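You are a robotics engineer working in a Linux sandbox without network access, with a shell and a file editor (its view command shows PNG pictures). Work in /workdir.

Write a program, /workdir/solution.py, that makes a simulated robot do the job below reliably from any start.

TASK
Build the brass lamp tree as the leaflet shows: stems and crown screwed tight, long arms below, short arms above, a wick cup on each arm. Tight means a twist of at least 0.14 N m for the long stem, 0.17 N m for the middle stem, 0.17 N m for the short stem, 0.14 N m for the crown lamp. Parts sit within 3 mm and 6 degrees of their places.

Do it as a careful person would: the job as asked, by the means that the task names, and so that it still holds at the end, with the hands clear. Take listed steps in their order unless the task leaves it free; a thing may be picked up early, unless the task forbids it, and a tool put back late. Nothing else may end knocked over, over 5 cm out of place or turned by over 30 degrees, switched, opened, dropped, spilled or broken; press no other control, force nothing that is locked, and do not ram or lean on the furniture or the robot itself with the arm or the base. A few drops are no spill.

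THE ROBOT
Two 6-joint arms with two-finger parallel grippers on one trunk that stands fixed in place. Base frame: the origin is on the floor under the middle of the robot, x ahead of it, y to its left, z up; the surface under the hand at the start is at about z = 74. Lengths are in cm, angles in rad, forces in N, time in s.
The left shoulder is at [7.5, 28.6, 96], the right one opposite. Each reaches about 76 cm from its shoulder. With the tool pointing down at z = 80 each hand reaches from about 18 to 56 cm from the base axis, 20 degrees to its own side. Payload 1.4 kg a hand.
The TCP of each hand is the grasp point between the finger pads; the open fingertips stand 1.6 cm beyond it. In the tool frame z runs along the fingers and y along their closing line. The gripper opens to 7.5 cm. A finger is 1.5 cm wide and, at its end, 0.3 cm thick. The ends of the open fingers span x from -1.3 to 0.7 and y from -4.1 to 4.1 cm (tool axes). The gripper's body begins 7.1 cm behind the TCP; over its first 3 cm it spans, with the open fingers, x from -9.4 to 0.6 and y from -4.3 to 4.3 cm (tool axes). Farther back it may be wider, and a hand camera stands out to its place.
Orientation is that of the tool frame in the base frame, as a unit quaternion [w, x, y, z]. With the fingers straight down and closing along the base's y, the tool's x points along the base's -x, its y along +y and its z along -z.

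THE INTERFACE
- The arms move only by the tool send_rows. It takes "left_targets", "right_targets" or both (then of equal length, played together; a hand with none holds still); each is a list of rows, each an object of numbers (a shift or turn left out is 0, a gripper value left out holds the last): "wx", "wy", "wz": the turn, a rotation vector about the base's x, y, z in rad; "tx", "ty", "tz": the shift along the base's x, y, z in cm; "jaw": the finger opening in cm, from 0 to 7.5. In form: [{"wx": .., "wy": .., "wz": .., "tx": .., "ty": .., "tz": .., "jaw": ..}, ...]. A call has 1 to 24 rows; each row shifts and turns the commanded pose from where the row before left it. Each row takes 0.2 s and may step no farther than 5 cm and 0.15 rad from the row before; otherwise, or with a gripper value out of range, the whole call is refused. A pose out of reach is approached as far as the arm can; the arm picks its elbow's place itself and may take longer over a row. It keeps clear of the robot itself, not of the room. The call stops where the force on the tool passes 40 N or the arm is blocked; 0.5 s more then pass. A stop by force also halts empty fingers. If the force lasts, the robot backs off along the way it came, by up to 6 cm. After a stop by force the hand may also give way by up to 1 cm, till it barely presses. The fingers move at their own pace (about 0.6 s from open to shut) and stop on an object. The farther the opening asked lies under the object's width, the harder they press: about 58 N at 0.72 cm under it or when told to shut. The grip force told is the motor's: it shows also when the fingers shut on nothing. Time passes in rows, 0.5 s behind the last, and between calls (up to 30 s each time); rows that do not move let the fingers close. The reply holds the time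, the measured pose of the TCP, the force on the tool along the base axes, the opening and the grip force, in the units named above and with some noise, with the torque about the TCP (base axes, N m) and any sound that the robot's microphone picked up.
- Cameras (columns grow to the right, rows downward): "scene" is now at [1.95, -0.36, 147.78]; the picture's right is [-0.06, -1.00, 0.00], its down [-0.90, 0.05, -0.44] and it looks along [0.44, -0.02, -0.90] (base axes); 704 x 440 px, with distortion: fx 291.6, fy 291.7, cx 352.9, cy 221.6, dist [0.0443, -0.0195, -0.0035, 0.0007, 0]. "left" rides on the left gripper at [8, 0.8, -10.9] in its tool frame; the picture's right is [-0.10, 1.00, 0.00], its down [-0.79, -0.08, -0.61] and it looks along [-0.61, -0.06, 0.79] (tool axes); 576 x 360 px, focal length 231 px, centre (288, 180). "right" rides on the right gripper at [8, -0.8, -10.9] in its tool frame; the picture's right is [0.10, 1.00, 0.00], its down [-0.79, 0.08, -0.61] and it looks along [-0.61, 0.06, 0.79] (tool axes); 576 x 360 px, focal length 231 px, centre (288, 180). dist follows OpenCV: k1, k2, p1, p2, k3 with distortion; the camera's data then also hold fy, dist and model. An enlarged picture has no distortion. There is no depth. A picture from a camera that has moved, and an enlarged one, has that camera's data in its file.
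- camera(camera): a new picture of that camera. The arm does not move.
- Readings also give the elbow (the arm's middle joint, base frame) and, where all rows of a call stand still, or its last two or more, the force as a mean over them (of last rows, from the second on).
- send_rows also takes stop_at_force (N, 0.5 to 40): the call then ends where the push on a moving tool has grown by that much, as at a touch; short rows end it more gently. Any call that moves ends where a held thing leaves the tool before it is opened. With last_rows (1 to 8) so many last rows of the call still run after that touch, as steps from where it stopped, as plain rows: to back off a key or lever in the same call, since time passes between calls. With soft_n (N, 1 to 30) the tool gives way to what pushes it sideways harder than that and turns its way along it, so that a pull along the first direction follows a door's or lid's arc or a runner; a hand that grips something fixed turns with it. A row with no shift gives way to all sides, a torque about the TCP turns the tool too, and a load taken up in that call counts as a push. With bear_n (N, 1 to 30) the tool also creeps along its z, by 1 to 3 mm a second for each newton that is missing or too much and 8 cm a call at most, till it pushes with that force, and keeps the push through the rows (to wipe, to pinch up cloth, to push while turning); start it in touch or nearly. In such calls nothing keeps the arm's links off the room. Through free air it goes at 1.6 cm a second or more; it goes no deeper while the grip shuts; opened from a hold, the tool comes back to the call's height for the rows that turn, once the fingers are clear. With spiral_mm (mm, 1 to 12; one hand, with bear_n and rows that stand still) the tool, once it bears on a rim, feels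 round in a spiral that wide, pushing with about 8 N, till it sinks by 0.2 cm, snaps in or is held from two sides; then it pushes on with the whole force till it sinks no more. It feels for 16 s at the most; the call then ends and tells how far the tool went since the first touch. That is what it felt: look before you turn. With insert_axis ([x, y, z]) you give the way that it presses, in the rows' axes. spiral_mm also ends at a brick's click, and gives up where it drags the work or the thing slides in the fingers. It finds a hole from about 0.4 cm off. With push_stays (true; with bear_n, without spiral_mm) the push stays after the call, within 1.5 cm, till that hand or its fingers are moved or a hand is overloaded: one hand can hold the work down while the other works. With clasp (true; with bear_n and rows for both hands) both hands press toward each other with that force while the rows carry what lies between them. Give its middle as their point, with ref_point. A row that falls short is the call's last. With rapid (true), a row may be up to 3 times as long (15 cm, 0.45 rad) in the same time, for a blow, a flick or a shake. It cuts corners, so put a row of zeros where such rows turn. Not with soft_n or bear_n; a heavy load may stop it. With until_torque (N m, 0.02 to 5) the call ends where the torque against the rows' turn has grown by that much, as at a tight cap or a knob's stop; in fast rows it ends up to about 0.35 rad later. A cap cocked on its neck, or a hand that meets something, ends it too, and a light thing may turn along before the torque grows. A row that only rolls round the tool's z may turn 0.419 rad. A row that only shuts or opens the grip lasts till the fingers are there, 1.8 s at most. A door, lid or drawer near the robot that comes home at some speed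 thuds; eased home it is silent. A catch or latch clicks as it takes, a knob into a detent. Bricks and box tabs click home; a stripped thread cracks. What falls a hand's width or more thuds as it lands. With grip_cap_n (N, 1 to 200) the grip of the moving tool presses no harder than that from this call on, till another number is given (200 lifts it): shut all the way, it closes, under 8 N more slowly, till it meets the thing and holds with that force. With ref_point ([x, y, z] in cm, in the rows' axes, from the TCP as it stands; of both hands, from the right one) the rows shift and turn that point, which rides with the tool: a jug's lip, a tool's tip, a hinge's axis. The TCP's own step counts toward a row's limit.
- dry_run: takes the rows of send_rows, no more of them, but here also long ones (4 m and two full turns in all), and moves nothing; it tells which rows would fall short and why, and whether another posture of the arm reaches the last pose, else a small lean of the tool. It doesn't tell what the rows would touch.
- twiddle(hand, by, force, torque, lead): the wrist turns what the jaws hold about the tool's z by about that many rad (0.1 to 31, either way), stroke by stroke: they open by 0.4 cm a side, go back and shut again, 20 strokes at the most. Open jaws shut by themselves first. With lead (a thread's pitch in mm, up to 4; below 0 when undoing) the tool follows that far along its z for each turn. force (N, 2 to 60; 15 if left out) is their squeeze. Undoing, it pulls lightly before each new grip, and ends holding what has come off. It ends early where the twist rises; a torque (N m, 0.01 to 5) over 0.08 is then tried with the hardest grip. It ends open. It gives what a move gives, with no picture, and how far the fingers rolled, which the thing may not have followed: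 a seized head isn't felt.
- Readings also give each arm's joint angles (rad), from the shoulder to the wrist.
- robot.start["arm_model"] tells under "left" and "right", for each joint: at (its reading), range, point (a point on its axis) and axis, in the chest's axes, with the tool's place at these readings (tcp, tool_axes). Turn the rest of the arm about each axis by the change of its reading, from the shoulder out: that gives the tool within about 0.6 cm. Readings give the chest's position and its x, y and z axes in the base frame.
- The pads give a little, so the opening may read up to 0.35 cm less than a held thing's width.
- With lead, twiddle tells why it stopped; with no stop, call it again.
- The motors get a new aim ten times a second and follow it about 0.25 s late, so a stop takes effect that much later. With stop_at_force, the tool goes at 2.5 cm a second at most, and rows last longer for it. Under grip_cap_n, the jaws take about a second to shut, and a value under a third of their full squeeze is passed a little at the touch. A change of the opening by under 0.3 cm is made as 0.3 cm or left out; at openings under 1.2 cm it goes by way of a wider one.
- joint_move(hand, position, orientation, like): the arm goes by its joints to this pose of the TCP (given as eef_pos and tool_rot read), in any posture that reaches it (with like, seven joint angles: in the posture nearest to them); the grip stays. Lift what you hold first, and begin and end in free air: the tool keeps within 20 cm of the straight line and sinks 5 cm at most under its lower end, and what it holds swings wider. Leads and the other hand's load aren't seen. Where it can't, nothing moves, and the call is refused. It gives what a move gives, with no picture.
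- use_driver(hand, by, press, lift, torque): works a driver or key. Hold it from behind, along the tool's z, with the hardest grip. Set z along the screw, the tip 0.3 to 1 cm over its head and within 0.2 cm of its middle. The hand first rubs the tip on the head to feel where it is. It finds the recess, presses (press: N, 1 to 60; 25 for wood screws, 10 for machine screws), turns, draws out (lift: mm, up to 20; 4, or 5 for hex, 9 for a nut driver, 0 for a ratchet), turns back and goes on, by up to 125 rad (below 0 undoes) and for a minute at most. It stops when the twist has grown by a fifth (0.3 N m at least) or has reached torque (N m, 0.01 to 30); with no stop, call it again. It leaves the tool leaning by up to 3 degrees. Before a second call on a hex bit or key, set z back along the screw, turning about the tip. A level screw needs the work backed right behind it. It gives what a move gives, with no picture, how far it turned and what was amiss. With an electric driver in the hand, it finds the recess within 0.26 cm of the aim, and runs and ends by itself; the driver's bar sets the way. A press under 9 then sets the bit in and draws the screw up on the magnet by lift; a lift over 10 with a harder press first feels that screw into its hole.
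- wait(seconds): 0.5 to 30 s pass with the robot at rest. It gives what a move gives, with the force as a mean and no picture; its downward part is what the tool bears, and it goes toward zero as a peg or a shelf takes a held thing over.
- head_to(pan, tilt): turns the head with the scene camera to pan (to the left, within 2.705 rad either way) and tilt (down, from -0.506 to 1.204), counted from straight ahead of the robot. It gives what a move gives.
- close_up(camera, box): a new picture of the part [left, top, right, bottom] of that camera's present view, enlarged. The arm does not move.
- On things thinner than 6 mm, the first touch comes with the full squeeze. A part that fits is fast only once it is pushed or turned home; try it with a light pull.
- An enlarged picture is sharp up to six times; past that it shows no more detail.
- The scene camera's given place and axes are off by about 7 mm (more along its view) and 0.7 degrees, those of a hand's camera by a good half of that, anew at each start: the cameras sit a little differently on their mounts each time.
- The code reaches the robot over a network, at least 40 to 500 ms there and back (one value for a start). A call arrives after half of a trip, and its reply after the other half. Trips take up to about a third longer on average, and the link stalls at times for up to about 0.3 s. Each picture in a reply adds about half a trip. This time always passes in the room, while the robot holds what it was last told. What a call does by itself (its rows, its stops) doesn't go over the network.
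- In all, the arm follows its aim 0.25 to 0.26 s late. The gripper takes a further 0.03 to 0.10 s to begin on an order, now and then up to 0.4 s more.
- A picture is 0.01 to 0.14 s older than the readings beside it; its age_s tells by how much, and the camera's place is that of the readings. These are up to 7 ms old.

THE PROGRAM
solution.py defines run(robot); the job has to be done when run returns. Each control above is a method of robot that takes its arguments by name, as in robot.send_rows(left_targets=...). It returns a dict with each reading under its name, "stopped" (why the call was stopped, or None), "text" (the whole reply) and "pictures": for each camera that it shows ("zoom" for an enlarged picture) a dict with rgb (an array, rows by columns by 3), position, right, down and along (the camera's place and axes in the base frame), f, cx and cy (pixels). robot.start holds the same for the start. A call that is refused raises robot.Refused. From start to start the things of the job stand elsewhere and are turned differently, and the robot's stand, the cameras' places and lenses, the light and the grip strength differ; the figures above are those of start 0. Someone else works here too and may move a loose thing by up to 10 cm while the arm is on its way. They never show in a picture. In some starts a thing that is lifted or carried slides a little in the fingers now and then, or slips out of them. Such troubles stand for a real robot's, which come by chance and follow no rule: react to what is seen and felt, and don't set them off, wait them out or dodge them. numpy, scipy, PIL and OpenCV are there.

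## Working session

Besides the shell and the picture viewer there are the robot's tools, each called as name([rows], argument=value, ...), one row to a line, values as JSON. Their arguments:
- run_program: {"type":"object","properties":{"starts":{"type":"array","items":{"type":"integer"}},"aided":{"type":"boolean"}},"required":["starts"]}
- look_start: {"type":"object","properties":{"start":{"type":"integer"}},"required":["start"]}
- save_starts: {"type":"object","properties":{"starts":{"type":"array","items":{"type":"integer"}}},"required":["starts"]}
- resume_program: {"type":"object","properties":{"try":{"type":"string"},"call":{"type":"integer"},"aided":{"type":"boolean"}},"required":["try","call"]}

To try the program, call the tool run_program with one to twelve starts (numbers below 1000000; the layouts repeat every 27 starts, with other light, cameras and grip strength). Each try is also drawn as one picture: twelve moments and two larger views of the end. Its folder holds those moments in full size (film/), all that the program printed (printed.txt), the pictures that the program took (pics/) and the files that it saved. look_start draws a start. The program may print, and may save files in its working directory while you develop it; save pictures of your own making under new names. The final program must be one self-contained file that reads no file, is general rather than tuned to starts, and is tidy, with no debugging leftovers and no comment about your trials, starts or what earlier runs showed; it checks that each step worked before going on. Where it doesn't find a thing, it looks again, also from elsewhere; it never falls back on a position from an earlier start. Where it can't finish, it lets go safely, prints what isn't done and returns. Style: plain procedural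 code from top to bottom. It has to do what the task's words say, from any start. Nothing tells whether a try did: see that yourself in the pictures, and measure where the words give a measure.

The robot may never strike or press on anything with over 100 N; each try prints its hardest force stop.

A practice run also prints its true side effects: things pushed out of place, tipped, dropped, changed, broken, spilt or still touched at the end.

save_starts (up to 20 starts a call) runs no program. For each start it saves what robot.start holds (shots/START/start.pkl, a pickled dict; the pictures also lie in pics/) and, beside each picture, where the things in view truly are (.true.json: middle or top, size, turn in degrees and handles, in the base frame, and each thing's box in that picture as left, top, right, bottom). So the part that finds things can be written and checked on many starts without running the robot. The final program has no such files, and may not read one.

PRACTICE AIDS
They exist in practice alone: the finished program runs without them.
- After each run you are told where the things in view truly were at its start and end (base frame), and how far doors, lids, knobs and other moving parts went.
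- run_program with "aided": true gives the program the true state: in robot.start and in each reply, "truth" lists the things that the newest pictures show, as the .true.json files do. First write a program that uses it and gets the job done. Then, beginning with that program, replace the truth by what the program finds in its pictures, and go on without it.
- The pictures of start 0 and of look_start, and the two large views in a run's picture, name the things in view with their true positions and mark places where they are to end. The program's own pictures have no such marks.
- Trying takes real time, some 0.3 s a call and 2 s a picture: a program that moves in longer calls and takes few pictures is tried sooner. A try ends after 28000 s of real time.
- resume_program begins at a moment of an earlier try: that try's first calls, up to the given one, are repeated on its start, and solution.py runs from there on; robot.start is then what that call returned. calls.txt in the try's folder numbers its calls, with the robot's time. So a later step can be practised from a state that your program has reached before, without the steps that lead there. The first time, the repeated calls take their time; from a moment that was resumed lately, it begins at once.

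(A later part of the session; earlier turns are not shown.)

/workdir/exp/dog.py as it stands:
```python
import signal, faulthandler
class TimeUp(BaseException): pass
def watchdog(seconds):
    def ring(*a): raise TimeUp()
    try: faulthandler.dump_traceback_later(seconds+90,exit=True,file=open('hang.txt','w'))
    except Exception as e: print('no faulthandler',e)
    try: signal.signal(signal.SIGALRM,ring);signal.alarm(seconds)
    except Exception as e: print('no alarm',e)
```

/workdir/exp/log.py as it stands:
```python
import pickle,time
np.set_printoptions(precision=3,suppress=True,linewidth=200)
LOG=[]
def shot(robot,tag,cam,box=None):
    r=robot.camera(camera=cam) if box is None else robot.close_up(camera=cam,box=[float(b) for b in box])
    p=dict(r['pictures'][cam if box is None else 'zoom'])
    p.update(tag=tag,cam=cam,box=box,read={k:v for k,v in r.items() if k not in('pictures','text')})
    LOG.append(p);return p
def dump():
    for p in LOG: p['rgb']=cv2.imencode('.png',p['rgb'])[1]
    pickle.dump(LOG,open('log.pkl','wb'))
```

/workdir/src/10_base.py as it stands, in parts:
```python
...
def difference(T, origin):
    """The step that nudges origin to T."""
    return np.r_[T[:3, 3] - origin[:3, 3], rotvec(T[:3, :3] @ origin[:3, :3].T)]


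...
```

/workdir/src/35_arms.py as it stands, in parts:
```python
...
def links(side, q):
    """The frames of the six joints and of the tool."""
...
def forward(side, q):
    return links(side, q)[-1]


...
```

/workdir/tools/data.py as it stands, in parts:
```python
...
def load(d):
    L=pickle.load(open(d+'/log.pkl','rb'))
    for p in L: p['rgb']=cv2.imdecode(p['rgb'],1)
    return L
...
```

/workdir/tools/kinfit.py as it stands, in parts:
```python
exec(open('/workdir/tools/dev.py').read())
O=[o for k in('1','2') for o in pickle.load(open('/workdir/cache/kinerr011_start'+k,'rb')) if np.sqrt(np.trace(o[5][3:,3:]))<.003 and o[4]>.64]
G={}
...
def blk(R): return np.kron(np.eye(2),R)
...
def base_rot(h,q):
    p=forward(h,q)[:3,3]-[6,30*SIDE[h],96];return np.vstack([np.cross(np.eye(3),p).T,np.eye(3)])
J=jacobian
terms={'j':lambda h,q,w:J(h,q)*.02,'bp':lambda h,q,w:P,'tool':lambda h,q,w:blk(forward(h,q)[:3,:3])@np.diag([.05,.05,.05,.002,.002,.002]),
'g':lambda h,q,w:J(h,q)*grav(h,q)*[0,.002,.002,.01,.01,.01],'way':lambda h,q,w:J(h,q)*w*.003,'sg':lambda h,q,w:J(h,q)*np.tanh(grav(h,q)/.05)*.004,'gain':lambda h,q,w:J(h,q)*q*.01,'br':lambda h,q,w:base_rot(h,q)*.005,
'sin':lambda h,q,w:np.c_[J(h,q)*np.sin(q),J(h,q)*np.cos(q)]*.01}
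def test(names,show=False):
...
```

```bash
cd /workdir && cat >> tools/kinfit.py <<'E'
MP=np.diag([1,1,1,0,0,0]);MW=np.eye(6)-MP
terms['jp']=lambda h,q,w:MP@J(h,q)*.01;terms['jw']=lambda h,q,w:MW@J(h,q)*.03;terms['js']=lambda h,q,w:J(h,q)*.01
terms['bw']=lambda h,q,w:np.eye(6)[:,3:]*.02;terms['bs']=lambda h,q,w:P*.15
for k in (3,4,5): terms['w%d'%k]=lambda h,q,w,k=k:blk(links(h,q)[k][:3,:3])[:,3:]*.02
E
cat > /tmp/a.py <<'E'
exec(open('/workdir/tools/kinfit.py').read())
test(['jp','jw','tool','way'],1)
for B in (['js','jw'],['j','bw'],['j','w3'],['j','w4'],['j','w5'],['jp','jw','bw'],['jp','jw','bs'],['jp','jw','g'],['jp','jw','br'],['jp','jw','sin'],['jp','jw','gain']): test(B+['tool','way'])
E
timeout 300 python /tmp/a.py
```

```text
240 16
['jp', 'jw', 'tool', 'way'] [1.535 2.789 2.22  6.455 4.807 2.57 ]
[ 0.12  0.67 -0.24  0.66 -0.53 -0.56 -0.02  0.08  0.08  0.08 -0.21 -0.53 -0.1  -0.64 -0.42  0.02 -0.88 -0.04 -0.66 -0.54  0.07 -0.1  -0.04  0.18]
[1.36 1.32 1.24 1.81 2.48 1.2  0.29 0.44 0.44 0.44 0.71 1.21 1.15 1.36 2.99 1.23 1.01 0.08 0.35 0.73 0.42 0.56 0.42 0.38]
['js', 'jw', 'tool', 'way'] [1.541 2.789 2.199 6.413 4.839 2.518]
['j', 'bw', 'tool', 'way'] [1.541 2.656 1.752 5.407 4.513 2.15 ]
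['j', 'w3', 'tool', 'way'] [1.526 2.707 2.037 6.394 5.175 2.744]
['j', 'w4', 'tool', 'way'] [1.78  2.741 1.898 6.607 5.498 3.664]
['j', 'w5', 'tool', 'way'] [1.922 2.715 1.989 7.294 6.36  3.205]
['jp', 'jw', 'bw', 'tool', 'way'] [1.563 2.725 2.167 4.782 4.261 1.952]
['jp', 'jw', 'bs', 'tool', 'way'] [1.09  1.081 1.338 6.284 4.686 2.516]
['jp', 'jw', 'g', 'tool', 'way'] [1.534 2.663 2.03  6.465 4.963 2.672]
['jp', 'jw', 'br', 'tool', 'way'] [1.496 2.682 2.057 5.399 4.158 1.822]
['jp', 'jw', 'sin', 'tool', 'way'] [1.534 1.65  1.875 6.935 6.692 5.366]
['jp', 'jw', 'gain', 'tool', 'way'] [1.546 1.693 1.897 6.674 6.401 5.35 ]
```

```bash
cd /workdir && cat > /tmp/a.py <<'E'
exec(open('/workdir/tools/kinfit.py').read())
terms['br']=lambda h,q,w:base_rot(h,q)*.02;terms['j']=lambda h,q,w:J(h,q)*.04;terms['bp']=lambda h,q,w:P*2
B=['j','bp','br','tool','way']
X,R=test(B,1)
for k,x in zip(G,X): print(k[0][-2:],k[1][0],(x[:6]*40).round(),(x[6:9]*20).round(),(x[9:12]*20).round(),(x[18:]*3).round(1))
for n in ('g','sg','gain','sin','jw'): test(B+[n])
E
timeout 300 python /tmp/a.py
```

```text
240 16
['j', 'bp', 'br', 'tool', 'way'] [0.91  0.843 0.882 4.481 4.02  1.661]
[ 0.02  0.27  0.05  0.09 -0.07 -0.32  0.05  0.03 -0.05 -0.07 -0.6   0.01  0.55  0.01 -0.78 -0.27 -1.24 -0.02 -0.63 -0.26  0.13 -0.15 -0.07  0.15]
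[0.14 0.16 0.14 1.04 0.6  0.92 0.48 0.12 0.1  0.15 0.28 0.07 0.36 0.47 0.44 1.35 0.95 0.09 0.28 0.31 0.33 0.44 0.31 0.38]
14 l [  6.  18.   3. -16. -28.  15.] [-2.  2.  2.] [  3. -15.   2.] [-1.2  0.1  1.  -0.6  0.5  1.1]
14 r [ -7.  29.   1. -15.  22.  45.] [-4. -3.  0.] [  2. -24.  -2.] [-0.7 -0.8  0.8  0.1 -0.2  2.6]
15 r [  4.   5.   1.  95. -15.  16.] [21.  1. -6.] [-4. -9.  1.] [-3.3 -1.1  2.2  2.5 -1.  -1.2]
16 r [  9.  11.   3.  27. -25.   0.] [ 7. -1. -2.] [ -3. -11.   2.] [-2.6 -1.3  0.1 -1.6 -1.   0. ]
17 l [  1.  14.  -6.  24. -12. -42.] [ 3.  3. -3.] [  0. -10.   0.] [-2.8 -1.6  0.1 -1.  -2.   0. ]
17 r [  1.  11.   3. -29.   6. -63.] [-7.  1. -2.] [ -4. -19.   0.] [-1.9 -0.9 -0.1  0.4  0.  -0.6]
18 l [  9.   6.  -2.  30. -39. -54.] [ 6.  6. -1.] [ 1. -4.  2.] [-0.1  0.2  0.2  1.6 -0.7 -0.3]
18 r [  2.   9.  -1.  -8. -11. -96.] [-3.  4. -1.] [-2. -8.  0.] [-1.6 -0.9  0.8  0.3 -0.3  0.9]
19 r [ 1.  7.  5. 27. -9.  4.] [ 7.  1. -2.] [-1. -8.  0.] [-2.9 -0.2 -1.  -0.2 -0.6 -0. ]
20 r [ -2.   8.  -1. -80.  25. -35.] [-19.  -2.   1.] [ -3. -11.  -1.] [-2.7 -0.8 -0.4 -1.1 -1.4 -0.3]
21 r [  5.   7.  20.   2. -24.  16.] [ 5.  1. -0.] [  4. -16.   1.] [-1.4 -1.9 -1.4 -1.8  1.2  0.9]
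22 r [  4.  15.  -3.  36. -13.  28.] [ 8. -1. -3.] [ -1. -13.   1.] [-2.5 -2.8  1.1 -2.4  0.9  0.6]
23 r [-10.  18.  -0.  19.  40.  -3.] [ 5. -2. -2.] [ -6. -21.  -3.] [-1.7 -0.4  1.2 -1.4  0.2  3. ]
24 r [-10.   8.   1. -35.  47.   9.] [-9. -4. -0.] [ -7. -11.  -3.] [-2.1 -0.  -0.4 -0.3 -0.3 -1.3]
25 l [ -2.   9.   6. -60.   4. -37.] [-12.   1.   3.] [  2. -10.  -0.] [-1.2  1.3 -0.3 -2.5  1.6  0.5]
25 r [  3.  -0.   2.  40. -16.  -9.] [10.  0. -3.] [-2. -3.  1.] [-1.3 -1.4  2.1  0.6 -0.5  1. ]
['j', 'bp', 'br', 'tool', 'way', 'g'] [0.739 0.788 0.873 3.267 3.454 1.789]
['j', 'bp', 'br', 'tool', 'way', 'sg'] [0.792 0.784 0.89  3.399 3.664 1.848]
['j', 'bp', 'br', 'tool', 'way', 'gain'] [0.878 0.784 0.861 3.417 3.99  2.25 ]
['j', 'bp', 'br', 'tool', 'way', 'sin'] [0.915 0.785 0.823 3.307 3.953 2.221]
['j', 'bp', 'br', 'tool', 'way', 'jw'] [0.988 0.853 0.864 4.449 3.909 1.692]
```

```bash
cd /workdir && cat >> tools/kinfit.py <<'E'
O=[o for k in('1','2') for o in pickle.load(open('/workdir/cache/kinerr011_start'+k,'rb')) if np.sqrt(np.trace(o[5][3:,3:]))<.006 and o[4]>.64]
G={}
for o in O: G.setdefault(o[:2],[]).append(o)
for k in range(6): terms['s%d'%k]=lambda h,q,w,k=k:blk(links(h,q)[k][:3,:3])[:,:3]
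def em(names,show=False):
    D=[([np.hstack([terms[n](o[1],o[2],o[6]) for n in names]) for o in g],[difference(o[3],forward(o[1],o[2])) for o in g],[o[5]*2+np.diag(np.r_[[.03]*3,[.0012]*3]**2) for o in g]) for g in G.values()]
    D=[tuple(map(np.array,d)) for d in D];n=D[0][0].shape[2];mu=np.zeros(n);var=np.ones(n);U=[np.ones(len(d[0])) for d in D]
    for it in range(80):
        X=[];V=[];R=[]
        for k,(A,b,C) in enumerate(D):
            W=np.linalg.inv(C);Hs=A.swapaxes(1,2)@W@A*U[k][:,None,None];gs=(A.swapaxes(1,2)@W@b[...,None])[...,0]*U[k][:,None]
            H=Hs.sum(0)+np.diag(1/var);g=gs.sum(0)+mu/var;S=np.linalg.inv(H);x=S@g;X.append(x);V.append(np.diag(S))
            r=b-A@x;U[k]=(4+6)/(4+np.einsum('ni,nij,nj->n',r,W,r))
            if it==79: R+=list(b-(A@np.linalg.solve(H-Hs,(g-gs)[...,None]))[...,0])
        X=np.array(X);mu=X.mean(0)*.9;var=((X-mu)**2).mean(0)+np.mean(V,0)+1e-9
    print(names,1.48*np.median(abs(np.array(R)),0)*[10,10,10,1e3,1e3,1e3])
    if show:
        i=0
        for nm in names: k=terms[nm]('left',np.ones(6),np.ones(6)).shape[1];print('  ',nm,mu[i:i+k].round(2),np.sqrt(var[i:i+k]).round(2));i+=k
    return X,np.array(R)
E
cat > /tmp/a.py <<'E'
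exec(open('/workdir/tools/kinfit.py').read())
B=['j','tool','way','g','sg']
for n in (['bp'],['s0'],['bp','s0'],['bp','br'],['bp','sin'],['bp','gain']): em(B+n)
em(B+['bp','s0','s1','s2','s3','s4','br','w3','w4','gain'],1)
E
timeout 500 python /tmp/a.py
```

```text
240 16
['j', 'tool', 'way', 'g', 'sg', 'bp'] [0.732 0.866 1.071 4.926 4.343 2.128]
['j', 'tool', 'way', 'g', 'sg', 's0'] [1.376 2.236 1.153 5.499 4.311 2.575]
['j', 'tool', 'way', 'g', 'sg', 'bp', 's0'] [0.752 0.814 0.98  4.964 3.815 2.112]
['j', 'tool', 'way', 'g', 'sg', 'bp', 'br'] [0.64  0.656 0.673 2.962 3.146 1.833]
['j', 'tool', 'way', 'g', 'sg', 'bp', 'sin'] [0.757 0.845 0.94  4.557 4.078 2.044]
['j', 'tool', 'way', 'g', 'sg', 'bp', 'gain'] [0.761 0.866 0.998 4.923 4.17  2.01 ]
['j', 'tool', 'way', 'g', 'sg', 'bp', 's0', 's1', 's2', 's3', 's4', 'br', 'w3', 'w4', 'gain'] [0.642 0.629 0.681 2.95  2.929 1.803]
   j [ 0.02  0.04  0.    0.15 -0.09 -0.54] [0.28 0.07 0.07 1.92 1.32 1.79]
   tool [ 0.46  0.02 -0.09  0.03 -0.51 -0.07] [0.18 0.15 0.16 1.45 1.   0.71]
   way [-0.59 -0.14  0.11  0.15 -0.03  0.06] [0.22 0.28 0.23 0.34 0.27 0.43]
   g [0.   0.24 0.5  0.24 0.49 0.41] [1.   0.09 0.47 0.09 0.21 0.79]
   sg [0.   0.18 0.   0.42 0.2  0.16] [1.   0.32 0.33 0.26 0.09 0.18]
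   bp [ 0.09  0.04 -0.07] [0.97 0.26 0.09]
   s0 [-0.01 -0.   -0.07] [0.02 0.01 0.09]
   s1 [ 0.08 -0.   -0.02] [0.07 0.01 0.06]
   s2 [ 0. -0.  0.] [0.04 0.01 0.02]
   s3 [ 0.   -0.   -0.01] [0.01 0.01 0.02]
   s4 [ 0.    0.01 -0.  ] [0.01 0.02 0.01]
   br [ 0.04 -2.69  0.04] [0.44 0.87 0.82]
   w3 [-0.   -0.02  0.  ] [0.06 0.04 0.02]
   w4 [-0.    0.01 -0.01] [0.06 0.01 0.1 ]
   gain [-0.01  0.13  0.   -0.09 -0.12  0.01] [0.02 0.07 0.02 0.05 0.07 0.01]
```

```bash
cd /workdir && ls && cat build.sh && wc -l src/*.py exp/*.py tools/*.py
```

```text
__pycache__
build.sh
cache
exp
pics
runs
shots
solution.py
src
start0
tools
cd /workdir; cat src/[0-9]*.py > solution.py; [ -n "$1" ] && cat exp/dog.py exp/log.py "$@" >> solution.py; python -m py_compile solution.py
   98 src/10_base.py
  147 src/20_solids.py
   86 src/30_shapes.py
  111 src/35_arms.py
  233 src/40_fit.py
  257 src/50_find.py
   81 src/60_motion.py
    8 exp/dog.py
   22 exp/e1.py
   16 exp/e2.py
   29 exp/e3.py
   63 exp/e4.py
   35 exp/e5.py
  103 exp/kin.py
   11 exp/log.py
   15 tools/cache.py
   19 tools/data.py
   45 tools/det.py
   30 tools/dev.py
   42 tools/fitshapes.py
   27 tools/fitshapes_head.py
   32 tools/kinerr.py
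   55 tools/kinfit.py
   18 tools/mock.py
   25 tools/plot.py
   28 tools/shapefit.py
   11 tools/truths.py
   58 tools/wire.py
 1705 total
# NOTES (dev only)
Leaflet order: foot, long stem, 4-hub, middle stem, 3-hub, short stem, 4 long arms, 3 short arms, crown, 4 lower cups, 3 upper cups. From above: one short arm midway between two long arms.
Kinematics (exp/kin.py fk/ik, exact): base (6,+-30,96), r0=2, 26.4, 25.224 (-0.2402), 7.4, tcp=(4.4,0,16.63). limits: wrist pitch/yaw +-1.536, roll +-2.059.
Rows continue from the COMMANDED pose. Joint dead bands mrad [8,30,23,17,11,13], stick-slip jumps 5-10 mrad. real time ~0.75 x sim time, picture ~1 s, up to 12 starts run in parallel.
truth lists only first 16 things in view. Sizes: foot 12x4.8, stems 2.8x9.2 2.4x8.2 2.2x4.6, hubs 5.2/4.8x1.8, cup 4x2.9, crown 5.6x5.5, arms 8.6/5.8 x1.5x3.6
Survey data: runs/006_start{0,5}, runs/007_start{1..13}/log.pkl (tools/data.py load/truth/ortho). Photos: runs/008,009
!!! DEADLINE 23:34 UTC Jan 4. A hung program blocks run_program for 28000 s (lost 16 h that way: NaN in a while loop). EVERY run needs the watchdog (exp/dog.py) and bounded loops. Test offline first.
Don't view a picture in the same batch as the script that makes it unless sure it works (wastes context).
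```

```bash
cd /workdir && cat src/10_base.py src/20_solids.py src/30_shapes.py
```

```text
import os

os.environ.setdefault("OPENBLAS_NUM_THREADS", "1")

import cv2
import numpy as np
from scipy.interpolate import CubicSpline
from scipy.spatial.transform import Rotation

cv2.setNumThreads(1)

TABLE = 74.0
SIDE = {"left": 1, "right": -1}
OTHER = {"left": "right", "right": "left"}
UP = np.array([0.0, 0.0, 1.0])


# ---------------------------------------------------------------- poses (4 x 4, or stacks of them)

def rot(vector):
    return cv2.Rodrigues(np.array(vector, float))[0]


def rotvec(R):
    return Rotation.from_matrix(R).as_rotvec()


def pose(R=None, at=(0, 0, 0)):
    R, at = np.eye(3) if R is None else R, np.asarray(at, float)
    T = np.zeros(np.broadcast_shapes(R.shape[:-2], at.shape[:-1]) + (4, 4))
    T[..., :3, :3], T[..., :3, 3], T[..., 3, 3] = R, at, 1
    return T


def shift(x, y, z):
    return pose(at=np.stack(np.broadcast_arrays(x, y, z), -1))


def turn(axis, angle):
    """A turn about x, y or z (axis 0, 1 or 2)."""
    i, j = (axis + 1) % 3, (axis + 2) % 3
    T = np.zeros(np.shape(angle) + (4, 4))
    T[..., axis, axis] = T[..., 3, 3] = 1
    T[..., i, i] = T[..., j, j] = np.cos(angle)
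    T[..., j, i] = np.sin(angle)
    T[..., i, j] = -T[..., j, i]
    return T


def inverse(T):
    R = np.swapaxes(T[..., :3, :3], -1, -2)
    return pose(R, -(R @ T[..., :3, 3:])[..., 0])


def apply(T, points):
    if T.ndim == 2:
        return np.asarray(points) @ T[:3, :3].T + T[:3, 3]
    return np.asarray(points) @ np.swapaxes(T[..., :3, :3], -1, -2) + T[..., None, :3, 3]


def moved(T, by):
    T = T.copy()
    T[..., :3, 3] += by
    return T


def nudged(T, step):
    """T shifted by step[:3] and turned about its own origin by step[3:]."""
    return pose(rot(step[3:]) @ T[:3, :3], T[:3, 3] + step[:3])


def difference(T, origin):
    """The step that nudges origin to T."""
    return np.r_[T[:3, 3] - origin[:3, 3], rotvec(T[:3, :3] @ origin[:3, :3].T)]


def norm(v):
    return np.sqrt(np.einsum("...i,...i", v, v))


def unit(v):
    v = np.asarray(v, float)
    return v / (norm(v)[..., None] + 1e-12)


def angle_between(a, b):
    return np.arccos(np.clip(np.sum(unit(a) * unit(b), -1), -1, 1))


def swing(a, b):
    """The least rotation that takes direction a to direction b."""
    return rot(unit(np.cross(a, b)) * angle_between(a, b))


def wrap(angle, period=2 * np.pi):
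    return (angle + period / 2) % period - period / 2


# ---------------------------------------------------------------- solids: outlines, edges and distances

def outline_normals(outline):
    """Side vectors and outward normals of a closed outline."""
    sides = np.roll(outline, -1, 0) - outline
    sense = np.sign(np.sum(outline[:, 0] * sides[:, 1] - outline[:, 1] * sides[:, 0]))
    return sides, unit(sense * np.c_[sides[:, 1], -sides[:, 0]])


def fractions(length, spacing):
    count = max(1, int(round(length / spacing)))
    return (np.arange(count) + 0.5) / count


def edge_rows(points, tangent, normal_a, normal_b):
    return np.hstack(np.broadcast_arrays(points, tangent, normal_a, normal_b))


def lathe(profile, at=(0, 0, 0), spacing=0.14):
    """A turned solid; its profile (radius, height) runs from the axis round to the axis."""
    profile = np.array(profile, float)
    sides, normals = outline_normals(profile)
    edges, flanks = [], []
    for i, (r, z) in enumerate(profile):
        if r > 0:
            a = 2 * np.pi * fractions(2 * np.pi * r, spacing * max(1, r / 2))
            out = np.c_[np.cos(a), np.sin(a), 0 * a]
            faces = [n[0] * out + n[1] * UP for n in (normals[i - 1], normals[i])]
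            edges.append(edge_rows(r * out + z * UP + at, np.cross(UP, out), *faces))
        if abs(normals[i, 0]) > 0.05 and r + sides[i, 0] / 2 > 0:
            flanks += [np.r_[profile[i] + f * sides[i], normals[i]] for f in fractions(norm(sides[i]), spacing)]
    radius = profile[:, 0].max()
    rings = apply(turn(2, np.arange(20) * np.pi / 10), np.insert(profile, 1, 0, 1)).swapaxes(0, 1) + at
    return {"outline": profile, "at": np.array(at, float), "edges": np.vstack(edges), "flanks": np.array(flanks),
            "slices": np.hstack([rings[:-1], rings[1:]])[sides[:-1, 1] > 0],
            "box": np.array([[-radius, -radius, profile[:, 1].min()], [radius, radius, profile[:, 1].max()]]) + at}


def plate(outline, y_from, y_to, spacing=0.14):
    """A flat solid with the outline (x, z) between two values of y."""
    outline = np.array(outline, float)
    corners, sides, normals = (np.insert(a, 1, 0, 1) for a in (outline, *outline_normals(outline)))
    across = np.array([0.0, 1.0, 0.0])
    edges = []
    for i, corner in enumerate(corners):
        along = corner + fractions(norm(sides[i]), spacing)[:, None] * sides[i]
        edges.append(edge_rows(along + y_from * across, unit(sides[i]), normals[i], -across))
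        edges.append(edge_rows(along + y_to * across, unit(sides[i]), normals[i], across))
        ys = y_from + (y_to - y_from) * fractions(y_to - y_from, spacing)
        edges.append(edge_rows(corner + ys[:, None] * across, across, normals[i - 1], normals[i]))
    ys = np.linspace(y_from, y_to, int((y_to - y_from) / 0.2) + 2)
    return {"outline": outline, "edges": np.vstack(edges), "slices": corners + ys[:, None, None] * across,
            "box": np.array([corners.min(0) + y_from * across, corners.max(0) + y_to * across])}


def block(xs, ys, zs, spacing=0.5):
    return plate([(xs[0], zs[0]), (xs[1], zs[0]), (xs[1], zs[1]), (xs[0], zs[1])], *ys, spacing)


def distance_table(solid):
    """Signed distances round a solid's outline, with the table's corner and cell size."""
    if "table" not in solid:
        outline = solid["outline"]
        cell = max(0.02, np.ptp(outline, axis=0).max() / 400)
        corner = outline.min(0) - 0.8
        inside = np.zeros(((np.ptp(outline, axis=0) + 1.6) / cell).astype(int)[::-1], np.uint8)
        for mirror in ((1, 1), (-1, 1)) if "at" in solid else ((1, 1),):
            cv2.fillPoly(inside, [np.round((outline * mirror - corner) / cell * 16).astype(np.int32)], 1, shift=4)
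        depth, gap = (cv2.distanceTransform(m, cv2.DIST_L2, 0) for m in (inside, 1 - inside))
        solid["table"] = ((gap - np.maximum(depth - 1, 0)) * np.float32(cell), corner, cell)
    return solid["table"]


def solid_distance(solid, points):
    table, corner, cell = distance_table(solid)
    x, y, z = points[..., 0], points[..., 1], points[..., 2]
    if "at" in solid:
        x, z = np.sqrt((x - solid["at"][0]) ** 2 + (y - solid["at"][1]) ** 2), z - solid["at"][2]
    u, v = (x - corner[0]) / cell + 0.5, (z - corner[1]) / cell + 0.5
    column, line = np.clip(u, 0, table.shape[1] - 1), np.clip(v, 0, table.shape[0] - 1)
    d = table[line.astype(int), column.astype(int)] + 0.9 * cell * np.sqrt((u - column) ** 2 + (v - line) ** 2)
    if "at" in solid:
        return d
    beside = np.maximum(solid["box"][0, 1] - y, y - solid["box"][1, 1])
    return np.where((d > 0) & (beside > 0), np.sqrt(d * d + beside * beside), np.maximum(d, beside))


def make_shape(solids, marks=()):
    """A rigid thing of several solids; marks are further edges on its faces."""
    boxes = np.array([s["box"] for s in solids])
    box = np.array([boxes[:, 0].min(0), boxes[:, 1].max(0)])
    return {"solids": solids, "edges": np.vstack([s["edges"] for s in solids] + list(marks)),
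            "box": box, "middle": box.mean(0), "radius": norm(box[1] - box[0]) / 2}


def shape_distance(shape, points):
    return np.min([solid_distance(s, points) for s in shape["solids"]], 0)


def skin(shape):
    """Points spread over a shape's edges, a quarter of a centimetre apart."""
    if "skin" not in shape:
        points = shape["edges"][:, :3]
        shape["skin"] = points[np.unique(np.round(points / 0.25), axis=0, return_index=True)[1]]
    return shape["skin"]


def contour(shape, eye):
    """Points on the edges that face the eye, their tangents, and outward normals (zero on creases)."""
    points, tangents, a, b = np.split(shape["edges"], 4, 1)
    sight = unit(eye - points)
    face_a, face_b = np.sum(a * sight, 1), np.sum(b * sight, 1)
    rim = face_a * face_b <= 0
    keep = rim | (np.sum(a * b, 1) < 0.7) & (np.minimum(face_a, face_b) > 0.08)
    found = [(points[keep], tangents[keep], ((a + b) * rim[:, None])[keep])]
    for solid in shape["solids"]:
        if "at" in solid:
            e = eye - solid["at"]
            r, z, nr, nz = solid["flanks"].T
            cosine = (r - nz * (e[2] - z) / nr) / (norm(e[:2]) + 1e-9)
            r, z, nr, nz, cosine = (c[abs(cosine) < 1, None] for c in (r, z, nr, nz, cosine))
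            for sense in (1, -1):
                angle = np.arctan2(e[1], e[0]) + sense * np.arccos(cosine)
                out = np.hstack([np.cos(angle), np.sin(angle), 0 * angle])
                found.append((r * out + z * UP + solid["at"], nr * UP - nz * out, nr * out + nz * UP))
    return [np.vstack(column) for column in zip(*found)]


def hidden_by(shape, points, eye, margin):
    """Which points the shape, grown by margin, hides from the eye (all in its own frame)."""
    hidden = np.zeros(len(points), bool)
    sight = eye - points + 1e-9
    if "balls" in shape:
        balls = shape["balls"][norm(shape["balls"][:, :3] - eye) > shape["balls"][:, 3] + 4]
        along = unit(sight) @ (eye - balls[:, :3]).T
        grazed = norm(eye - balls[:, :3]) ** 2 - along ** 2 < (balls[:, 3] * 1.1 + margin + 0.05) ** 2
        return np.any(grazed & (along < norm(sight)[:, None] + 0.1), 1)
    for solid in shape["solids"]:
        a, b = (solid["box"][0] - margin - points) / sight, (solid["box"][1] + margin - points) / sight
        enter, leave = np.maximum(np.minimum(a, b).max(1), 0), np.minimum(np.maximum(a, b).min(1), 1)
        i = np.flatnonzero((enter < leave) & ~hidden)
        if len(i):
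            steps = enter[i, None] + (leave - enter)[i, None] * np.linspace(0.02, 0.98, 20) ** 1.3
            hidden[i] = solid_distance(solid, points[i, None] + steps[..., None] * sight[i, None]).min(1) < margin
    return hidden


# ---------------------------------------------------------------- the kit, in cm

def turned(*profile):
    return make_shape([lathe([(0, profile[0][1]), *profile, (0, profile[-1][1])])])


def slot_marks(T, length=0.49, width=0.275):
    """The edges of a slot's mouth round the origin of T, in a face that looks along its z."""
    corners = apply(T, [(-length, -width, 0), (length, -width, 0), (length, width, 0), (-length, width, 0)])
    return [edge_rows(corner + fractions(norm(side), 0.1)[:, None] * side, unit(side), T[:3, 2],
                      np.cross(T[:3, 2], unit(side))) for corner, side in zip(corners, np.roll(corners, -1, 0) - corners)]


def hub_shape(radius, slots, bore=0.425):
    """A disc with a bore and with slots that run right through it."""
    mouths = [turn(2, 2 * np.pi * k / slots) @ shift(SLOT_RADIUS, 0, 0) @ face
              for k in range(slots) for face in (shift(0, 0, HUB_HEIGHT), turn(0, np.pi))]
    return make_shape([lathe([(bore, 0), (radius, 0), (radius, HUB_HEIGHT), (bore, HUB_HEIGHT)])],
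                      [mark for mouth in mouths for mark in slot_marks(mouth)])


def arm_shape(reach, under, over, half=0.25, tab=0.46, deep=1.72, disc=0.85, pin=0.295, top=1.85):
    """A flat S with a tab that points down under the origin, and a pin that points up at x = reach."""
    def curve(points):
        run = np.r_[0, np.cumsum(norm(np.diff(points, axis=0)))]
        return CubicSpline(run, points)(np.linspace(0, run[-1], int(reach * 4)))

    root = [(-tab, 0.9), (-tab, 0.17 - deep), (0.12 - tab, -deep), (tab - 0.12, -deep), (tab, 0.17 - deep), (tab, 0),
            (under[0][0], 0)]
    holder = [(0, disc - 0.45), (0.42, disc - 0.45), (0.75, disc - 0.22), (0.75, disc), (pin, disc), (pin, top - 0.1),
              (pin - 0.1, top), (0, top)]
    return make_shape([plate([*root, *curve(under), *curve(over)], -half, half), lathe(holder, (reach, 0, 0), 0.1)])


def rack_shape(pitch=4.2):
    marks = [m for k in range(-3, 4) for m in slot_marks(shift(4.5 - RAIL / 2, k * pitch, 3.2), 0.5, 0.3)]
    return make_shape([plate([(-4.5, 0), (4.5, 0), (4.5, 3.2), (4.5 - RAIL, 3.2), (4.5 - RAIL, BOARD), (-4.5, BOARD)],
                             -14, 14, 0.3)], marks)


def peg_board_shape(pitch=5.5, peg=0.32):
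    pegs = [lathe([(0, BOARD), (peg, BOARD), (peg, 2), (0, 2)], (0, k * pitch, 0)) for k in (-1, 0, 1)]
    return make_shape([block((-3, 3), (-8.5, 8.5), (0, BOARD), 0.3), *pegs])


KIT = {"foot": 1, "long stem": 1, "middle stem": 1, "short stem": 1, "four-slot hub": 1, "three-slot hub": 1,
       "long arm": 4, "short arm": 3, "crown": 1, "cup": 7}
SLOTS = {"four-slot hub": 4, "three-slot hub": 3}
SLOT_RADIUS, HUB_HEIGHT = 1.7, 1.8
RAIL, BOARD = 1.75, 0.8
RAIL_SHAPE = make_shape([block((4.5 - RAIL, 4.5), (-14, 14), (0, 3.2))])
SHAPES = {
    "foot": turned((5.8, 0), (6, 0.22), (6, 0.8), (5.55, 1.2), (4.3, 1.7), (2.0, 2.7), (1.29, 3.27), (1.29, 3.8),
                   (0.37, 3.8), (0.37, 4.63), (0.28, 4.77)),
    "long stem": turned((1.04, 0), (1.04, 0.33), (0.87, 0.67), (0.88, 1.7), (1.38, 2.56), (1.39, 3.3), (1.35, 3.88),
                        (0.78, 5.5), (1.08, 5.93), (1.08, 6.4), (0.38, 6.4), (0.38, 9.03), (0.29, 9.17)),
    "middle stem": turned((1.04, 0), (1.04, 0.33), (0.87, 0.67), (0.87, 1.65), (1.16, 2.35), (1.18, 2.84), (1.16, 3.33),
                          (0.78, 4.5), (1.08, 4.93), (1.08, 5.4), (0.38, 5.4), (0.38, 8.03), (0.29, 8.17)),
    "short stem": turned((1.04, 0), (1.04, 0.33), (0.87, 0.67), (0.87, 1.37), (0.97, 2.3), (0.78, 2.7), (1.08, 3.13),
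                         (1.08, 3.6), (0.38, 3.6), (0.38, 4.43), (0.29, 4.57)),
    "four-slot hub": hub_shape(2.7, 4),
    "three-slot hub": hub_shape(2.5, 3),
    "long arm": arm_shape(7.4, [(0.73, 0.48), (1.27, 0.72), (1.92, 0.78), (2.8, 0.41), (3.87, -0.37), (4.8, -0.95),
                                (5.64, -1.17), (6.54, -0.99), (7.33, -0.44), (7.85, 0.13)],
                          [(6.98, 0.46), (6.43, -0.06), (5.59, -0.29), (4.53, 0.21), (3.42, 1.04), (2.5, 1.52),
                           (1.75, 1.66), (0.79, 1.47), (-0.09, 0.93)]),
    "short arm": arm_shape(4.6, [(0.72, 0.56), (0.94, 0.75), (1.21, 0.86), (1.61, 0.68), (2.23, 0.1), (2.95, -0.56),
                                 (3.7, -0.79), (4.36, -0.59), (5.03, 0.13)],
                           [(4.26, 0.47), (3.99, 0.18), (3.7, 0.05), (3.2, 0.32), (2.53, 1.0), (1.81, 1.56),
                            (1.15, 1.7), (0.45, 1.44), (-0.09, 0.91)]),
    "crown": turned((1.05, 0), (1.05, 0.47), (0.89, 1.25), (2.14, 1.64), (2.8, 2.8), (2.61, 2.8), (2.3, 2.25),
                    (1.85, 1.95), (0.45, 1.84), (0.45, 3.3), (0.77, 3.82), (0.29, 4.41), (0.39, 4.71), (0.03, 5.55)),
    "cup": turned((1.02, 0), (1.02, 0.23), (0.69, 0.56), (0.69, 1.15), (1.4, 1.41), (1.95, 2.59), (1.8, 2.59),
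                  (1.39, 1.8), (0.5, 1.8), (0.5, 2.1), (0.13, 2.51), (0.07, 2.98)),
    "rack": rack_shape(),
    "peg board": peg_board_shape(),
}

# The ways each kind may lie on a table, as degrees about its own x and then its own y.
RESTS = {"foot": [(0, 0)], "long stem": [(0, 96), (0, 0)], "middle stem": [(0, 92), (0, 0)],
         "short stem": [(0, 88), (0, 0)], "four-slot hub": [(0, 0), (0, 90)], "three-slot hub": [(0, 0), (0, 90)],
         "long arm": [(0, 6), (90, -4), (-90, -4), (180, -2)], "short arm": [(0, 15), (90, -6), (-90, -6), (180, -2)],
         "crown": [(0, 0), (0, 57), (0, 135)], "cup": [(0, 0), (0, 68), (0, 174)], "rack": [(0, 0)],
         "peg board": [(0, 0)]}
```

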